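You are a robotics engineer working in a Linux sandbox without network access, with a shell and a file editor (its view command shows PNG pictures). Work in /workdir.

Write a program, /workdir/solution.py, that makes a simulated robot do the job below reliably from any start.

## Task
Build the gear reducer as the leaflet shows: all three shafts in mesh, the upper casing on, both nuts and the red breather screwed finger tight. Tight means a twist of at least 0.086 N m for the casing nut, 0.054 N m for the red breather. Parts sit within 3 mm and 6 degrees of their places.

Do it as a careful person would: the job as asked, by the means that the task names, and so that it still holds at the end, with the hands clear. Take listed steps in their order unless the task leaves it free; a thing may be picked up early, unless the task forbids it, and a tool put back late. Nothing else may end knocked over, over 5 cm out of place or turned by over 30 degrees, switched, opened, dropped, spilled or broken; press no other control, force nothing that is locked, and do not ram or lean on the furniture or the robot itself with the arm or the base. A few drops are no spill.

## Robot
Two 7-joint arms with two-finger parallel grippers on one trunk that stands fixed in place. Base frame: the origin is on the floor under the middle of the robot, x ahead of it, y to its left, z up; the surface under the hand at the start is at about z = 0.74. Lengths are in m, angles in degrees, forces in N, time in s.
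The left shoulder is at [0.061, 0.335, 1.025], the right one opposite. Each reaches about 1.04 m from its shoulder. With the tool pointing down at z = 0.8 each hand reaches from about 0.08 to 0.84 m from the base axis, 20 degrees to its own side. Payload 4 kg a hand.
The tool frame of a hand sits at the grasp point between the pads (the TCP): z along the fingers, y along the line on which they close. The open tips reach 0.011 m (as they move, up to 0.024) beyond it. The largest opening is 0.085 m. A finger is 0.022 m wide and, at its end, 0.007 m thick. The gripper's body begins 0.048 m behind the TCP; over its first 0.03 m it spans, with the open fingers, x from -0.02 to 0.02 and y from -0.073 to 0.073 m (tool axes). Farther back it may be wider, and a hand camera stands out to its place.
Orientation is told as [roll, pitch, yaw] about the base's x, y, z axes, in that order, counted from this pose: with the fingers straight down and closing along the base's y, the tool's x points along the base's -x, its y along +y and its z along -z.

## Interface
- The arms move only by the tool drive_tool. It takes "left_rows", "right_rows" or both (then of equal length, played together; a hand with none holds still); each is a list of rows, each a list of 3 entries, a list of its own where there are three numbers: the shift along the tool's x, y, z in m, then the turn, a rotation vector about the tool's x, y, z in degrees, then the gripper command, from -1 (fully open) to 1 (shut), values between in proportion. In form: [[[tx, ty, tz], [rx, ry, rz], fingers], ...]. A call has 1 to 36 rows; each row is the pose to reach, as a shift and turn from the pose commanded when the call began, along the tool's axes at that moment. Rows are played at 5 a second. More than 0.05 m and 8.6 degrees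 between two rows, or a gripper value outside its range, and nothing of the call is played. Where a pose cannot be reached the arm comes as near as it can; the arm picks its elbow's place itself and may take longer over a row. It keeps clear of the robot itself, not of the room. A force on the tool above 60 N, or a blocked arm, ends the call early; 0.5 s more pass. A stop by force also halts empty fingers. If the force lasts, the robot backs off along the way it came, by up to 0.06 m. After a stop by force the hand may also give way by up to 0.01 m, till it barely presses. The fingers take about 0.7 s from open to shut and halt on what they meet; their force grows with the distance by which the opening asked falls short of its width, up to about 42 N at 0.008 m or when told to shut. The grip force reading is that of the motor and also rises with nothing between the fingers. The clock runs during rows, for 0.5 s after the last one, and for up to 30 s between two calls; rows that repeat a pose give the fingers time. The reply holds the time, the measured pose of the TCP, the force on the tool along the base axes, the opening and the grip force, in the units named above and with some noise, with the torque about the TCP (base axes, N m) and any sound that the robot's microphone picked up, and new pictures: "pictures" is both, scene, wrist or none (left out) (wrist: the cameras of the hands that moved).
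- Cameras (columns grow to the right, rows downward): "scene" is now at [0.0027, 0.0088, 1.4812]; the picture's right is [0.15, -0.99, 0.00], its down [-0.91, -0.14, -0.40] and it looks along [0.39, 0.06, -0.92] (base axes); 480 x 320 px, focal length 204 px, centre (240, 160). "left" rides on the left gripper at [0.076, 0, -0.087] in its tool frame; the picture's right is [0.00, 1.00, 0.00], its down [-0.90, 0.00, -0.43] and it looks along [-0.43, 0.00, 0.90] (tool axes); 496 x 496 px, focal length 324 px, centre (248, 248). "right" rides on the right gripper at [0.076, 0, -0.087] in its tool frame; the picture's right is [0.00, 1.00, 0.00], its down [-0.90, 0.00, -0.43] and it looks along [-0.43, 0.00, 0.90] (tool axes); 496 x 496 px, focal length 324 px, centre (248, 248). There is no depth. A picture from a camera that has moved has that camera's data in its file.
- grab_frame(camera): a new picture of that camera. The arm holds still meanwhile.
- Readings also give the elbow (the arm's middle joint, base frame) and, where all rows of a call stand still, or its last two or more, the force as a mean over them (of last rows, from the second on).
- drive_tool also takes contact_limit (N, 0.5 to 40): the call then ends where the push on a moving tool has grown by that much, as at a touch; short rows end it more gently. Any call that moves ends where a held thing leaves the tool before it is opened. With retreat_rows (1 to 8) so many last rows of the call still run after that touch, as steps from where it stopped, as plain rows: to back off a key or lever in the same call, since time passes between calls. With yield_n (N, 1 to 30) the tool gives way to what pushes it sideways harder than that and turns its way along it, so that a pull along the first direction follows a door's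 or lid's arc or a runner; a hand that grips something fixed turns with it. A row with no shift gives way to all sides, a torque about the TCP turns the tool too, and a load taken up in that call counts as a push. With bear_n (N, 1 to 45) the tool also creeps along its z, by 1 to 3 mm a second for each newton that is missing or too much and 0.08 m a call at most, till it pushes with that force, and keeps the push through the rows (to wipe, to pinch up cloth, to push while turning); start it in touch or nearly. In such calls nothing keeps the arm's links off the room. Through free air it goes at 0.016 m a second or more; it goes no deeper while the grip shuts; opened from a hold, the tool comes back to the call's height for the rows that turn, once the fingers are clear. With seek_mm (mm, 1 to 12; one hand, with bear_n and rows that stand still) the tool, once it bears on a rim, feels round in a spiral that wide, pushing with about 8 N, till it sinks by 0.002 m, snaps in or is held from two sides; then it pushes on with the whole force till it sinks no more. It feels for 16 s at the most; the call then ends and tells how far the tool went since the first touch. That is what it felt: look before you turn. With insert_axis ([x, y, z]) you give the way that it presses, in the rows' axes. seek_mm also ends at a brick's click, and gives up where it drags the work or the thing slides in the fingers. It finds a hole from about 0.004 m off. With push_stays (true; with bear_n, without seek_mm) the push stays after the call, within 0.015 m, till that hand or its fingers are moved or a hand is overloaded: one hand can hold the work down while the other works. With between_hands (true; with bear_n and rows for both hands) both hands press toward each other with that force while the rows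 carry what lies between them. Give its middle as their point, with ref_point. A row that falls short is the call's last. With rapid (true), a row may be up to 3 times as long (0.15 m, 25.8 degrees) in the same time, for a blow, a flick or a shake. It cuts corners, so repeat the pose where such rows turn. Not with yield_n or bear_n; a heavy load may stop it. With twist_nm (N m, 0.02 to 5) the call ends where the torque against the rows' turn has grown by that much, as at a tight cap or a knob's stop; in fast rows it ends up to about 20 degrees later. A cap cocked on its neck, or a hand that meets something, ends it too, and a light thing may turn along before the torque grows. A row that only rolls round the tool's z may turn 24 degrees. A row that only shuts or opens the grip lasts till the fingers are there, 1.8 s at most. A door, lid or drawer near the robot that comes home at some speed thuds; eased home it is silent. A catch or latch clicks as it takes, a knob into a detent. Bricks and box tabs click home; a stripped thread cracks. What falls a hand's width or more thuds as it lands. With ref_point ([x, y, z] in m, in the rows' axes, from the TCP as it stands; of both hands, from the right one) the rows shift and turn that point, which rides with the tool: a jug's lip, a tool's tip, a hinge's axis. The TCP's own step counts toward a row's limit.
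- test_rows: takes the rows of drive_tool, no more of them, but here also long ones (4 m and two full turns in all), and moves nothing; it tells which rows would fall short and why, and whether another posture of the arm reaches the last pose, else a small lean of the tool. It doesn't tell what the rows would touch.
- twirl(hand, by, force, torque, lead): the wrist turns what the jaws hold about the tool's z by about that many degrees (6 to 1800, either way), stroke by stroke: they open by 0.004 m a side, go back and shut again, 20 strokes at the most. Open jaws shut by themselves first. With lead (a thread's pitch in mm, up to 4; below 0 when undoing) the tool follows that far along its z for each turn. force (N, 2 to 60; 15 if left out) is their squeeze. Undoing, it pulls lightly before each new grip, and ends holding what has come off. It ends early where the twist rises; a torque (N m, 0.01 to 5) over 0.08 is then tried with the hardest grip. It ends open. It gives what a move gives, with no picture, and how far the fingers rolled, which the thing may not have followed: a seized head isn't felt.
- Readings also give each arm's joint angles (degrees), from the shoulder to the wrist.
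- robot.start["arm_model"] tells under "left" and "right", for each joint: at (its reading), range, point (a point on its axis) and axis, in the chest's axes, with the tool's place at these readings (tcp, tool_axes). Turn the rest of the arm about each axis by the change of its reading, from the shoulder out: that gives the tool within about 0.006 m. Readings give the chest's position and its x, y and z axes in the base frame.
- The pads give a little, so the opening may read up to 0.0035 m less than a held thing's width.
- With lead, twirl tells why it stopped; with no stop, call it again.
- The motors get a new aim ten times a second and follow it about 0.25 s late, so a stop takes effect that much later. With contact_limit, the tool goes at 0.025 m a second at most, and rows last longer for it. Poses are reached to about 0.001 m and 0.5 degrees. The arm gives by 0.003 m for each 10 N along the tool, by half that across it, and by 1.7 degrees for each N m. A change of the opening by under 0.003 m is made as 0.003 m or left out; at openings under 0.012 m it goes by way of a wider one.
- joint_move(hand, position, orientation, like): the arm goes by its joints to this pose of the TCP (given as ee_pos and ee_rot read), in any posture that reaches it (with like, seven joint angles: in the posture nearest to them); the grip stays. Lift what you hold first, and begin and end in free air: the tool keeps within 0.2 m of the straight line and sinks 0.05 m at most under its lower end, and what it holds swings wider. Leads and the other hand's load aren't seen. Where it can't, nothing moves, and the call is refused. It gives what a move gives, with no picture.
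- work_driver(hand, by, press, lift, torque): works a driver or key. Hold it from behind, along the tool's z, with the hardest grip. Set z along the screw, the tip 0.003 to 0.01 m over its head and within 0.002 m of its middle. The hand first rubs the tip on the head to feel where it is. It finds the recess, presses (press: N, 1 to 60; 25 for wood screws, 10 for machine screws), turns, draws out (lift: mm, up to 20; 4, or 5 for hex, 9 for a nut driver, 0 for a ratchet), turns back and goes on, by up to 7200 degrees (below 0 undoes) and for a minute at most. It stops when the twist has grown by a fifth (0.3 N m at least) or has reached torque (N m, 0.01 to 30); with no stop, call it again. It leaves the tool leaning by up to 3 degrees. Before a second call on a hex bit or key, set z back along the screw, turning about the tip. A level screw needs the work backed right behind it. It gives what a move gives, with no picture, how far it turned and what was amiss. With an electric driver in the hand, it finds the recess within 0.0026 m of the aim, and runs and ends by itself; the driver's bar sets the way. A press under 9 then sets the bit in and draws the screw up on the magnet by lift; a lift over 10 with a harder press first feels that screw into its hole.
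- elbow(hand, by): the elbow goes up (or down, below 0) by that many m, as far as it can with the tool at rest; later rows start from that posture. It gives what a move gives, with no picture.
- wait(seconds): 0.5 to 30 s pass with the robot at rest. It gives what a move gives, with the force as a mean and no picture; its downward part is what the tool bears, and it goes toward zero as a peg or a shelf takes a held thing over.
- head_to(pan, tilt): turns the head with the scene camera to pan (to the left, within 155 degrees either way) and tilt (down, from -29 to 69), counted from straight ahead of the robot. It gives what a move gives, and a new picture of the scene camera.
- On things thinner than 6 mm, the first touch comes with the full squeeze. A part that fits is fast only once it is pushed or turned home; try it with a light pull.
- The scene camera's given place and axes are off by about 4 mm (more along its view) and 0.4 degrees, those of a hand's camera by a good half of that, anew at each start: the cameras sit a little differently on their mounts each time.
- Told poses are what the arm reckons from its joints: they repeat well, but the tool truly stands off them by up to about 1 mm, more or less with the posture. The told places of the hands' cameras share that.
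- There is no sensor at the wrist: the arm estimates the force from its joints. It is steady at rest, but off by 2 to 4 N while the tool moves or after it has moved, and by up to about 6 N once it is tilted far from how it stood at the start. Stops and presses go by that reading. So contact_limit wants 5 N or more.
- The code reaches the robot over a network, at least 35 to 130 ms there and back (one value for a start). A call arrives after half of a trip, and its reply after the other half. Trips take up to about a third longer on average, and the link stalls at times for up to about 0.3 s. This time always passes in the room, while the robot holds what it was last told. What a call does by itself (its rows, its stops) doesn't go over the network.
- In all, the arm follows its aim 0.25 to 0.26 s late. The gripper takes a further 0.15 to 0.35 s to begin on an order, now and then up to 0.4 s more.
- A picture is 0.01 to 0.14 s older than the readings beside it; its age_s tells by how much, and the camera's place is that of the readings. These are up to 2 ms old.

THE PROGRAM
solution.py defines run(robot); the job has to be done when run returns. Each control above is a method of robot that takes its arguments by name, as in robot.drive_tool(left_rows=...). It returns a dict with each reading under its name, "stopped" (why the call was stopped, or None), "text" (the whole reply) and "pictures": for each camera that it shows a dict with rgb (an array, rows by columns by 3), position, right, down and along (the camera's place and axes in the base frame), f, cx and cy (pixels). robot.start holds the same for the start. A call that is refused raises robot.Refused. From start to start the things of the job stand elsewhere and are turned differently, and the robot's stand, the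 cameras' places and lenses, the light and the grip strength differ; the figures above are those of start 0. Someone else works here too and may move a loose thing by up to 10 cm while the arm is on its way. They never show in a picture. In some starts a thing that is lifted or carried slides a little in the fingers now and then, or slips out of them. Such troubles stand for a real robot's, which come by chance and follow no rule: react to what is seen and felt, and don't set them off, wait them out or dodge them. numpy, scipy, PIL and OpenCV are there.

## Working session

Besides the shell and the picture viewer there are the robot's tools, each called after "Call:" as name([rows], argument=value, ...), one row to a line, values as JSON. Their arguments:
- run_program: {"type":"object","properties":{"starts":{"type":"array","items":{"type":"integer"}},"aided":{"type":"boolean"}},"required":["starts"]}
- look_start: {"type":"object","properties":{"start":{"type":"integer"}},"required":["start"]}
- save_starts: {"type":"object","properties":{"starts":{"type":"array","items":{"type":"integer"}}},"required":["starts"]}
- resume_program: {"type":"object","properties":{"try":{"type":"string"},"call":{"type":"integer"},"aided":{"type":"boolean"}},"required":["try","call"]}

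Start 0 reads:
clock: 0.0
left_ee_pos: [0.4436, 0.1219, 1.0429]
left_ee_rot: [0.0, -0.1, -0.1]
left_wrist_force: [0.0, 0.0, 0.0]
left_wrist_torque: [0.0, 0.0, 0.0]
left_width: 0.0851
left_grip_force: 0.1
left_joint angles: [7.1, 20.9, -30.7, 84.5, 10.9, 77.5, 141.6]
left_elbow: [0.2069, 0.318, 1.419]
right_ee_pos: [0.4547, -0.2983, 1.0633]
right_ee_rot: [0.1, -0.1, 0.0]
right_wrist_force: [0.0, 0.0, 0.0]
right_wrist_torque: [0.0, 0.0, 0.0]
right_width: 0.0851
right_grip_force: 0.1
right_joint angles: [-45.3, 34.5, -85.3, 88.1, 34.4, 88.8, 140.3]
right_elbow: [0.216, -0.504, 1.3751]
chest position: [-0.0001, 0.0001, 1.0248]
chest axes: [[1.0, -0.0002, 0.0], [0.0002, 1.0, 0.0], [0.0, 0.0, 1.0]]
head pan, tilt: [8.5, 66.5]
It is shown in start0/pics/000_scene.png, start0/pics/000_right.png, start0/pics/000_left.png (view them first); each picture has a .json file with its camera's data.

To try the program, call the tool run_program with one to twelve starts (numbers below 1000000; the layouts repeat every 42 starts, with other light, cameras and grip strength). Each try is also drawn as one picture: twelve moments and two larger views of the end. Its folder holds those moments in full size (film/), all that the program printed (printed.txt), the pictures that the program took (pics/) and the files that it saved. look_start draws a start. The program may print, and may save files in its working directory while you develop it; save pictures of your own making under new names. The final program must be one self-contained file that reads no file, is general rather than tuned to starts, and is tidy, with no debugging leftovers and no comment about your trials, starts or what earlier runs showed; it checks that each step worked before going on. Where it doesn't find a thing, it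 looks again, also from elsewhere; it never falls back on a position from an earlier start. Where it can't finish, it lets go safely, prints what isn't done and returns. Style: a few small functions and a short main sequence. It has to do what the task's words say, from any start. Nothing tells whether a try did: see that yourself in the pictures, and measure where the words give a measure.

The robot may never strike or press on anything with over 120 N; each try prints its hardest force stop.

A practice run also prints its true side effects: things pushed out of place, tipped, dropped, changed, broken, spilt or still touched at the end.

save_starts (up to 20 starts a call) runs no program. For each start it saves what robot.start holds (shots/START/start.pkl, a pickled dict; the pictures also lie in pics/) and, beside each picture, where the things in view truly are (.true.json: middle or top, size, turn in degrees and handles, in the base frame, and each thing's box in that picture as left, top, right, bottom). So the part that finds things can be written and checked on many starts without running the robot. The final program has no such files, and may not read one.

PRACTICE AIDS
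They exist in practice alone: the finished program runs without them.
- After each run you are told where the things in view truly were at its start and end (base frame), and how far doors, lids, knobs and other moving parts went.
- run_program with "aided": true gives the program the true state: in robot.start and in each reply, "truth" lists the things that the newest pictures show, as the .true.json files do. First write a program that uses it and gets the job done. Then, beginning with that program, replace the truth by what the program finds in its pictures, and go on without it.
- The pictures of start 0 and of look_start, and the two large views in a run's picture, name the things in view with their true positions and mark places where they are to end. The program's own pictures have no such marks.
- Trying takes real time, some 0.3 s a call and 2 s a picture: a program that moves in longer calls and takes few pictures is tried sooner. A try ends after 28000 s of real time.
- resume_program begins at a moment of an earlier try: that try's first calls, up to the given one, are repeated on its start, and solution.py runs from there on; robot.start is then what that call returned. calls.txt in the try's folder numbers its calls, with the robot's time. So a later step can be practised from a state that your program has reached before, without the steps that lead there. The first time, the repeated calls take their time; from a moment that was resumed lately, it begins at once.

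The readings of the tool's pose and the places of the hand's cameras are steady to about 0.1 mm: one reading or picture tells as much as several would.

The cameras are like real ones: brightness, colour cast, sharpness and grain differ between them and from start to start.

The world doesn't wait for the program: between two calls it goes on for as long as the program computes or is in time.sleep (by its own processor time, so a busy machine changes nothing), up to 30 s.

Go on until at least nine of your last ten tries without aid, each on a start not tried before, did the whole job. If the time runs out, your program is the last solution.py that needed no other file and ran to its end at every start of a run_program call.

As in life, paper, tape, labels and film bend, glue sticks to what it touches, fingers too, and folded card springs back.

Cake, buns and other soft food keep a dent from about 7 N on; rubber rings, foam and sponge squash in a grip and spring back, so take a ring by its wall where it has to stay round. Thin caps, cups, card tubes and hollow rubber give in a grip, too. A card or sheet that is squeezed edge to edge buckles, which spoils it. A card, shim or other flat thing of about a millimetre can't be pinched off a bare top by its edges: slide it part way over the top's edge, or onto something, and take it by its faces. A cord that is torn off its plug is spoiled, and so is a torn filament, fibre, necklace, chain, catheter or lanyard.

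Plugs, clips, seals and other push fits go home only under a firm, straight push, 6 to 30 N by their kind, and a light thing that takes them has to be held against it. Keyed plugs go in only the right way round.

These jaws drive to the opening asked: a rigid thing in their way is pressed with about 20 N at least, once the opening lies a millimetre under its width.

```bash
cd /workdir; ls -laR . | head -50; cat start0/pics/*.json; nproc; free -g; python3 -V
```

```text
.:
total 16
drwxr-xr-x  4 agent agent 4096 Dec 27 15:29 .
drwxr-xr-x 22 root  root  4096 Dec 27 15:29 ..
drwxr-xr-x  2 agent agent 4096 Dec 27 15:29 pics
drwxr-xr-x  3 agent agent 4096 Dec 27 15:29 start0

./pics:
total 8
drwxr-xr-x 2 agent agent 4096 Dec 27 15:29 .
drwxr-xr-x 4 agent agent 4096 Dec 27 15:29 ..

./start0:
total 12
drwxr-xr-x 3 agent agent 4096 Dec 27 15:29 .
drwxr-xr-x 4 agent agent 4096 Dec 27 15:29 ..
drwxr-xr-x 2 agent agent 4096 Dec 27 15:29 pics

./start0/pics:
total 932
drwxr-xr-x 2 agent agent   4096 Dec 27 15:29 .
drwxr-xr-x 3 agent agent   4096 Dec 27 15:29 ..
-rw-r--r-- 1 agent agent    196 Jan  1  1970 000_left.json
-rw-r--r-- 1 agent agent 318175 Jan  1  1970 000_left.png
-rw-r--r-- 1 agent agent    197 Jan  1  1970 000_right.json
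-rw-r--r-- 1 agent agent 362215 Jan  1  1970 000_right.png
-rw-r--r-- 1 agent agent    196 Jan  1  1970 000_scene.json
-rw-r--r-- 1 agent agent 249492 Jan  1  1970 000_scene.png
{"position": [0.3673, 0.1217, 1.1297], "right": [0.0018, 1.0, 0.0006], "down": [0.9011, -0.0019, 0.4337], "along": [0.4337, -0.0002, -0.9011], "f": 324.4, "cx": 248.0, "cy": 248.0, "age_s": 0.026}{"position": [0.3788, -0.2977, 1.1497], "right": [-0.0001, 1.0, 0.0006], "down": [0.9013, -0.0002, 0.4332], "along": [0.4332, 0.0006, -0.9013], "f": 324.4, "cx": 248.0, "cy": 248.0, "age_s": 0.032}{"position": [0.0027, 0.0088, 1.4812], "right": [0.1483, -0.9889, 0.0], "down": [-0.9069, -0.136, -0.3989], "along": [0.3945, 0.0591, -0.917], "f": 204.4, "cx": 240.0, "cy": 160.0, "age_s": 0.038}2
               total        used        free      shared  buff/cache   available
Mem:               3           0           3           0           0           3
Swap:              0           0           0
Python 3.13.15
```

View /workdir/start0/pics/000_scene.png

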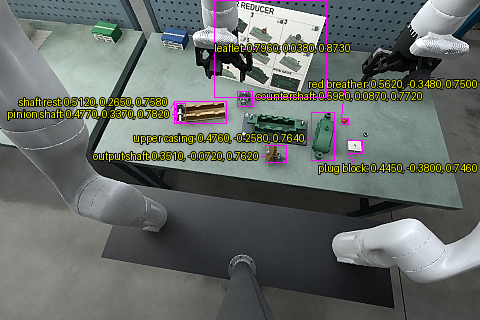

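View /workdir/start0/pics/000_right.png

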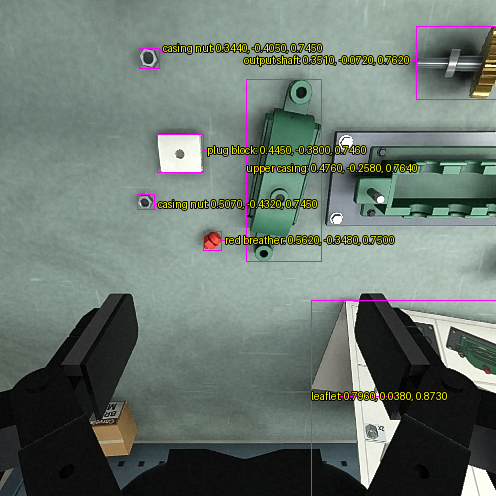

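View /workdir/start0/pics/000_left.png

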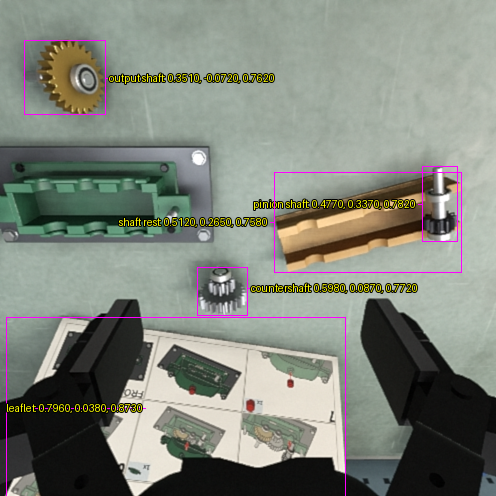

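Call:
save_starts(starts=[0,1,2,3,4,5,6,7,8,9,10,11,12,13,14,15,16,17,18,19])

```text
shots/0: start.pkl, pics/000_scene.true.json, pics/000_right.true.json, pics/000_left.true.json
shots/1: start.pkl, pics/000_scene.true.json, pics/000_right.true.json, pics/000_left.true.json
shots/2: start.pkl, pics/000_scene.true.json, pics/000_right.true.json, pics/000_left.true.json
shots/3: start.pkl, pics/000_scene.true.json, pics/000_right.true.json, pics/000_left.true.json
shots/4: start.pkl, pics/000_scene.true.json, pics/000_right.true.json, pics/000_left.true.json
shots/5: start.pkl, pics/000_scene.true.json, pics/000_right.true.json, pics/000_left.true.json
shots/6: start.pkl, pics/000_scene.true.json, pics/000_right.true.json, pics/000_left.true.json
shots/7: start.pkl, pics/000_scene.true.json, pics/000_right.true.json, pics/000_left.true.json
shots/8: start.pkl, pics/000_scene.true.json, pics/000_right.true.json, pics/000_left.true.json
shots/9: start.pkl, pics/000_scene.true.json, pics/000_right.true.json, pics/000_left.true.json
shots/10: start.pkl, pics/000_scene.true.json, pics/000_right.true.json, pics/000_left.true.json
shots/11: start.pkl, pics/000_scene.true.json, pics/000_right.true.json, pics/000_left.true.json
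shots/12: start.pkl, pics/000_scene.true.json, pics/000_right.true.json, pics/000_left.true.json
shots/13: start.pkl, pics/000_scene.true.json, pics/000_right.true.json, pics/000_left.true.json
shots/14: start.pkl, pics/000_scene.true.json, pics/000_right.true.json, pics/000_left.true.json
shots/15: start.pkl, pics/000_scene.true.json, pics/000_right.true.json, pics/000_left.true.json
shots/16: start.pkl, pics/000_scene.true.json, pics/000_right.true.json, pics/000_left.true.json
shots/17: start.pkl, pics/000_scene.true.json, pics/000_right.true.json, pics/000_left.true.json
shots/18: start.pkl, pics/000_scene.true.json, pics/000_right.true.json, pics/000_left.true.json
shots/19: start.pkl, pics/000_scene.true.json, pics/000_right.true.json, pics/000_left.true.json
```

Call:
look_start(start=1)

```text
clock: 0.0
left_ee_pos: [0.4182, 0.1891, 1.078]
left_ee_rot: [0.0, 0.1, -0.1]
left_wrist_force: [0.0, 0.0, 0.0]
left_wrist_torque: [0.0, 0.0, 0.0]
left_width: 0.0851
left_grip_force: 0.1
left_joint angles: [-5.3, 12.9, -33.7, 88.2, 7.2, 81.2, 151.3]
left_elbow: [0.15, 0.345, 1.4361]
right_ee_pos: [0.4164, -0.1961, 1.0715]
right_ee_rot: [0.2, -0.1, -0.4]
right_wrist_force: [0.0, 0.0, 0.0]
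right_wrist_torque: [0.0, 0.0, 0.0]
right_width: 0.0851
right_grip_force: 0.0
right_joint angles: [-18.4, 15.4, -50.3, 89.8, 11.8, 80.3, 146.8]
right_elbow: [0.159, -0.371, 1.4319]
chest position: [0.0, -0.0001, 1.0248]
chest axes: [[1.0, -0.0002, 0.0], [0.0002, 1.0, 0.0], [0.0, 0.0, 1.0]]
head pan, tilt: [-7.5, 51.2]
pictures: runs/002_start1/pics/000_scene.png, runs/002_start1/pics/000_right.png, runs/002_start1/pics/000_left.png
```

```bash
cd /workdir; ls -R shots/0 runs; cat shots/0/pics/*.true.json; python3 -c "
import pickle
s=pickle.load(open('shots/0/start.pkl','rb'))
for k,v in s.items():
    if k=='pictures':
        for c,p in v.items(): print(c,{a:(b if a!='rgb' else b.shape) for a,b in p.items()})
    else: print(k,':',v)
"; pip list 2>/dev/null
```

```text
runs:
002_start1

runs/002_start1:
pics

runs/002_start1/pics:
000_left.json
000_left.png
000_right.json
000_right.png
000_scene.json
000_scene.png

shots/0:
pics
start.pkl

shots/0/pics:
000_left.json
000_left.png
000_left.true.json
000_right.json
000_right.png
000_right.true.json
000_scene.json
000_scene.png
000_scene.true.json
{"time_s": 0.0, "things": [{"name": "output shaft", "centre": [0.351, -0.072, 0.762], "size": [0.064, 0.086, 0.064], "yaw": 177.0, "tilt": 25, "foot_top_z": [0.715, 0.809], "box": [24, 40, 105, 114]}, {"name": "countershaft", "centre": [0.598, 0.087, 0.772], "size": [0.064, 0.057, 0.064], "yaw": -88.0, "tilt": 0, "foot_top_z": [0.74, 0.804], "box": [197, 267, 247, 315]}, {"name": "pinion shaft", "centre": [0.477, 0.337, 0.782], "size": [0.034, 0.084, 0.034], "yaw": -74.0, "tilt": 0, "foot_top_z": [0.764, 0.799], "box": [422, 166, 457, 241]}, {"name": "upper casing", "centre": [0.476, -0.258, 0.764], "size": [0.228, 0.066, 0.048], "yaw": -11.0, "tilt": 0, "foot_top_z": [0.74, 0.788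]}, {"name": "casing nut", "centre": [0.507, -0.432, 0.745], "size": [0.02, 0.017, 0.01], "yaw": 153.0, "tilt": 0, "foot_top_z": [0.74, 0.75]}, {"name": "casing nut", "centre": [0.344, -0.405, 0.745], "size": [0.02, 0.017, 0.01], "yaw": -161.0, "tilt": 0, "foot_top_z": [0.74, 0.75]}, {"name": "red breather", "centre": [0.562, -0.348, 0.75], "size": [0.022, 0.02, 0.026], "yaw": -137.0, "tilt": 88, "foot_top_z": [0.739, 0.76]}, {"name": "plug block", "centre": [0.445, -0.38, 0.746], "size": [0.05, 0.044, 0.012], "yaw": -90.0, "tilt": 0, "foot_top_z": [0.74, 0.752]}, {"name": "shaft rest", "centre": [0.512, 0.265, 0.758], "size": [0.21, 0.068, 0.036], "yaw": -74.0, "tilt": 0, "foot_top_z": [0.74, 0.776], "box": [274, 172, 461, 272]}, {"name": "leaflet", "centre": [0.796, 0.038, 0.873], "size": [0.42, 0.193, 0.265], "yaw": -101.0, "tilt": 0, "foot_top_z": [0.74, 1.005], "box": [6, 317, 345, 496]}]}{"time_s": 0.0, "things": [{"name": "output shaft", "centre": [0.351, -0.072, 0.762], "size": [0.064, 0.086, 0.064], "yaw": 177.0, "tilt": 25, "foot_top_z": [0.715, 0.809], "box": [416, 26, 496, 99]}, {"name": "countershaft", "centre": [0.598, 0.087, 0.772], "size": [0.064, 0.057, 0.064], "yaw": -88.0, "tilt": 0, "foot_top_z": [0.74, 0.804]}, {"name": "pinion shaft", "centre": [0.477, 0.337, 0.782], "size": [0.034, 0.084, 0.034], "yaw": -74.0, "tilt": 0, "foot_top_z": [0.764, 0.799]}, {"name": "upper casing", "centre": [0.476, -0.258, 0.764], "size": [0.228, 0.066, 0.048], "yaw": -11.0, "tilt": 0, "foot_top_z": [0.74, 0.788], "box": [246, 79, 321, 261]}, {"name": "casing nut", "centre": [0.507, -0.432, 0.745], "size": [0.02, 0.017, 0.01], "yaw": 153.0, "tilt": 0, "foot_top_z": [0.74, 0.75], "box": [137, 194, 154, 209]}, {"name": "casing nut", "centre": [0.344, -0.405, 0.745], "size":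 [0.02, 0.017, 0.01], "yaw": -161.0, "tilt": 0, "foot_top_z": [0.74, 0.75], "box": [139, 48, 159, 68]}, {"name": "red breather", "centre": [0.562, -0.348, 0.75], "size": [0.022, 0.02, 0.026], "yaw": -137.0, "tilt": 88, "foot_top_z": [0.739, 0.76], "box": [203, 231, 221, 250]}, {"name": "plug block", "centre": [0.445, -0.38, 0.746], "size": [0.05, 0.044, 0.012], "yaw": -90.0, "tilt": 0, "foot_top_z": [0.74, 0.752], "box": [157, 134, 203, 172]}, {"name": "shaft rest", "centre": [0.512, 0.265, 0.758], "size": [0.21, 0.068, 0.036], "yaw": -74.0, "tilt": 0, "foot_top_z": [0.74, 0.776]}, {"name": "leaflet", "centre": [0.796, 0.038, 0.873], "size": [0.42, 0.193, 0.265], "yaw": -101.0, "tilt": 0, "foot_top_z": [0.74, 1.005], "box": [311, 300, 496, 496]}]}{"time_s": 0.0, "things": [{"name": "output shaft", "centre": [0.351, -0.072, 0.762], "size": [0.064, 0.086, 0.064], "yaw": 177.0, "tilt": 25, "foot_top_z": [0.715, 0.809], "box": [265, 145, 286, 162]}, {"name": "countershaft", "centre": [0.598, 0.087, 0.772], "size": [0.064, 0.057, 0.064], "yaw": -88.0, "tilt": 0, "foot_top_z": [0.74, 0.804], "box": [237, 91, 252, 106]}, {"name": "pinion shaft", "centre": [0.477, 0.337, 0.782], "size": [0.034, 0.084, 0.034], "yaw": -74.0, "tilt": 0, "foot_top_z": [0.764, 0.799], "box": [176, 103, 185, 122]}, {"name": "upper casing", "centre": [0.476, -0.258, 0.764], "size": [0.228, 0.066, 0.048], "yaw": -11.0, "tilt": 0, "foot_top_z": [0.74, 0.788], "box": [311, 112, 334, 160]}, {"name": "casing nut", "centre": [0.507, -0.432, 0.745], "size": [0.02, 0.017, 0.01], "yaw": 153.0, "tilt": 0, "foot_top_z": [0.74, 0.75]}, {"name": "casing nut", "centre": [0.344, -0.405, 0.745], "size": [0.02, 0.017, 0.01], "yaw": -161.0, "tilt": 0, "foot_top_z": [0.74, 0.75]}, {"name": "red breather", "centre": [0.562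, -0.348, 0.75], "size": [0.022, 0.02, 0.026], "yaw": -137.0, "tilt": 88, "foot_top_z": [0.739, 0.76], "box": [341, 118, 348, 124]}, {"name": "plug block", "centre": [0.445, -0.38, 0.746], "size": [0.05, 0.044, 0.012], "yaw": -90.0, "tilt": 0, "foot_top_z": [0.74, 0.752], "box": [347, 140, 362, 153]}, {"name": "shaft rest", "centre": [0.512, 0.265, 0.758], "size": [0.21, 0.068, 0.036], "yaw": -74.0, "tilt": 0, "foot_top_z": [0.74, 0.776], "box": [174, 101, 226, 123]}, {"name": "leaflet", "centre": [0.796, 0.038, 0.873], "size": [0.42, 0.193, 0.265], "yaw": -101.0, "tilt": 0, "foot_top_z": [0.74, 1.005], "box": [214, 0, 326, 97]}]}stopped : None
text : clock: 0.0
left_ee_pos: [0.4436, 0.1219, 1.0429]
left_ee_rot: [0.0, -0.1, -0.1]
left_wrist_force: [0.0, 0.0, 0.0]
left_wrist_torque: [0.0, 0.0, 0.0]
left_width: 0.0851
left_grip_force: 0.1
left_joint angles: [7.1, 20.9, -30.7, 84.5, 10.9, 77.5, 141.6]
left_elbow: [0.2069, 0.318, 1.419]
right_ee_pos: [0.4547, -0.2983, 1.0633]
right_ee_rot: [0.1, -0.1, 0.0]
right_wrist_force: [0.0, 0.0, 0.0]
right_wrist_torque: [0.0, 0.0, 0.0]
right_width: 0.0851
right_grip_force: 0.1
right_joint angles: [-45.3, 34.5, -85.3, 88.1, 34.4, 88.8, 140.3]
right_elbow: [0.216, -0.504, 1.3751]
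chest position: [-0.0001, 0.0001, 1.0248]
chest axes: [[1.0, -0.0002, 0.0], [0.0002, 1.0, 0.0], [0.0, 0.0, 1.0]]
head pan, tilt: [8.5, 66.5]
clock : 0.0
left_ee_pos : [0.4436, 0.1219, 1.0429]
left_ee_rot : [0.0, -0.1, -0.1]
left_wrist_force : [0.0, 0.0, 0.0]
left_wrist_torque : [0.0, 0.0, 0.0]
left_width : 0.0851
left_grip_force : 0.1
left_joint angles : [7.1, 20.9, -30.7, 84.5, 10.9, 77.5, 141.6]
left_elbow : [0.2069, 0.318, 1.419]
right_ee_pos : [0.4547, -0.2983, 1.0633]
right_ee_rot : [0.1, -0.1, 0.0]
right_wrist_force : [0.0, 0.0, 0.0]
right_wrist_torque : [0.0, 0.0, 0.0]
right_width : 0.0851
right_grip_force : 0.1
right_joint angles : [-45.3, 34.5, -85.3, 88.1, 34.4, 88.8, 140.3]
right_elbow : [0.216, -0.504, 1.3751]
chest position : [-0.0001, 0.0001, 1.0248]
chest axes : [[1.0, -0.0002, 0.0], [0.0002, 1.0, 0.0], [0.0, 0.0, 1.0]]
head pan, tilt : [8.5, 66.5]
scene {'position': array([0.0027, 0.0088, 1.4812]), 'right': array([ 0.1483, -0.9889,  0.    ]), 'down': array([-0.9069, -0.136 , -0.3989]), 'along': array([ 0.3945,  0.0591, -0.917 ]), 'f': 204.4, 'cx': 240.0, 'cy': 160.0, 'age_s': 0.038, 'rgb': (320, 480, 3)}
right {'position': array([ 0.3788, -0.2977,  1.1497]), 'right': array([-1.e-04,  1.e+00,  6.e-04]), 'down': array([ 9.013e-01, -2.000e-04,  4.332e-01]), 'along': array([ 4.332e-01,  6.000e-04, -9.013e-01]), 'f': 324.4, 'cx': 248.0, 'cy': 248.0, 'age_s': 0.032, 'rgb': (496, 496, 3)}
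left {'position': array([0.3673, 0.1217, 1.1297]), 'right': array([1.8e-03, 1.0e+00, 6.0e-04]), 'down': array([ 0.9011, -0.0019,  0.4337]), 'along': array([ 4.337e-01, -2.000e-04, -9.011e-01]), 'f': 324.4, 'cx': 248.0, 'cy': 248.0, 'age_s': 0.026, 'rgb': (496, 496, 3)}
arm_model : {'left': {'at': [7.09, 20.9, -30.74, 84.5, 10.87, 77.49, 141.58], 'range': [[-175.0, 175.0], [-126.0, 126.0], [-175.0, 175.0], [2.0, 145.0], [-175.0, 175.0], [-117.0, 117.0], [-175.0, 175.0]], 'point': [[0.06, 0.33, -0.1284], [0.0607, 0.3353, 0.0], [0.1359, 0.3324, 0.1965], [0.2067, 0.3181, 0.3942], [0.3623, 0.1864, 0.3505], [0.4432, 0.1218, 0.3276], [0.4434, 0.1218, 0.1602]], 'axis': [[0.0, 0.0, -1.0], [0.1234, 0.9924, 0.0], [0.354, -0.044, 0.9342], [0.5799, 0.794, -0.1823], [0.7643, -0.6077, -0.2156], [0.6227, 0.7825, 0.0019], [0.0019, 0.0008, -1.0]], 'slides': [False, False, False, False, False, False, False], 'tcp': [0.4437, 0.122, 0.0181], 'tool_axes': [[-1.0, 0.0016, -0.0019], [0.0016, 1.0, 0.0008], [0.0019, 0.0008, -1.0]]}, 'right': {'at': [-45.26, 34.52, -85.31, 88.07, 34.42, 88.81, 140.26], 'range': [[-175.0, 175.0], [-126.0, 126.0], [-175.0, 175.0], [2.0, 145.0], [-175.0, 175.0], [-117.0, 117.0], [-175.0, 175.0]], 'point': [[0.06, -0.33, -0.1284], [0.0562, -0.3338, 0.0], [0.1356, -0.423, 0.1733], [0.2162, -0.5036, 0.3503], [0.373, -0.3662, 0.35], [0.4543, -0.2983, 0.348], [0.4545, -0.2979, 0.1806]], 'axis': [[0.0, 0.0, 1.0], [0.7104, 0.7038, 0.0], [-0.3989, 0.4026, -0.8239], [-0.5199, 0.6408, 0.5649], [-0.7684, -0.6397, 0.0186], [-0.6399, 0.7685, -0.0003], [-0.0019, -0.0012, 1.0]], 'slides': [False, False, False, False, False, False, False], 'tcp': [0.4548, -0.2978, 0.0385], 'tool_axes': [[-1.0, -0.0008, -0.0019], [-0.0008, 1.0, 0.0012], [0.0019, 0.0012, -1.0]]}}
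```

View /workdir/runs/002_start1/pics/000_scene.png

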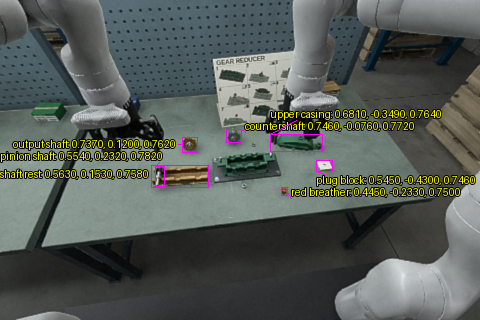

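View /workdir/runs/002_start1/pics/000_right.png

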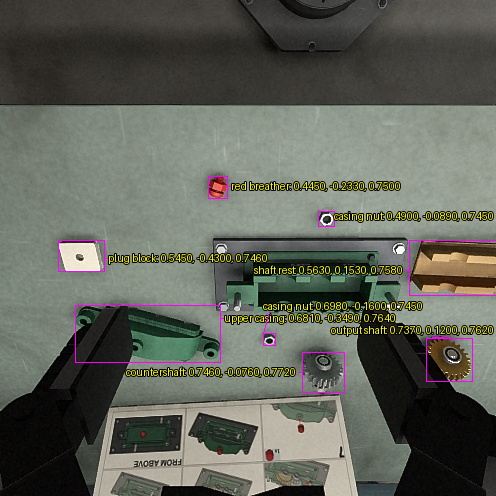

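View /workdir/runs/002_start1/pics/000_left.png

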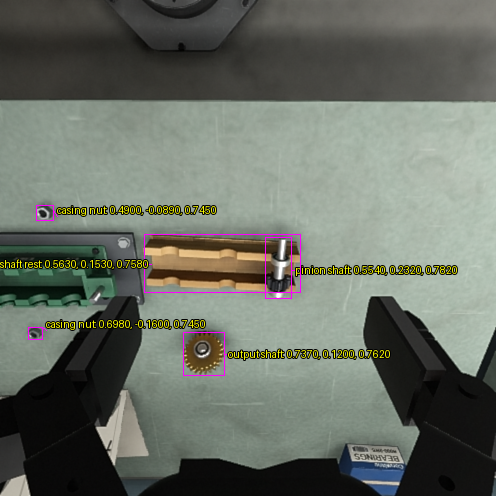

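Call:
save_starts(starts=[20,21,22,23,24,25,26,27,28,29])

```text
shots/20: start.pkl, pics/000_scene.true.json, pics/000_right.true.json, pics/000_left.true.json
shots/21: start.pkl, pics/000_scene.true.json, pics/000_right.true.json, pics/000_left.true.json
shots/22: start.pkl, pics/000_scene.true.json, pics/000_right.true.json, pics/000_left.true.json
shots/23: start.pkl, pics/000_scene.true.json, pics/000_right.true.json, pics/000_left.true.json
shots/24: start.pkl, pics/000_scene.true.json, pics/000_right.true.json, pics/000_left.true.json
shots/25: start.pkl, pics/000_scene.true.json, pics/000_right.true.json, pics/000_left.true.json
shots/26: start.pkl, pics/000_scene.true.json, pics/000_right.true.json, pics/000_left.true.json
shots/27: start.pkl, pics/000_scene.true.json, pics/000_right.true.json, pics/000_left.true.json
shots/28: start.pkl, pics/000_scene.true.json, pics/000_right.true.json, pics/000_left.true.json
shots/29: start.pkl, pics/000_scene.true.json, pics/000_right.true.json, pics/000_left.true.json
```

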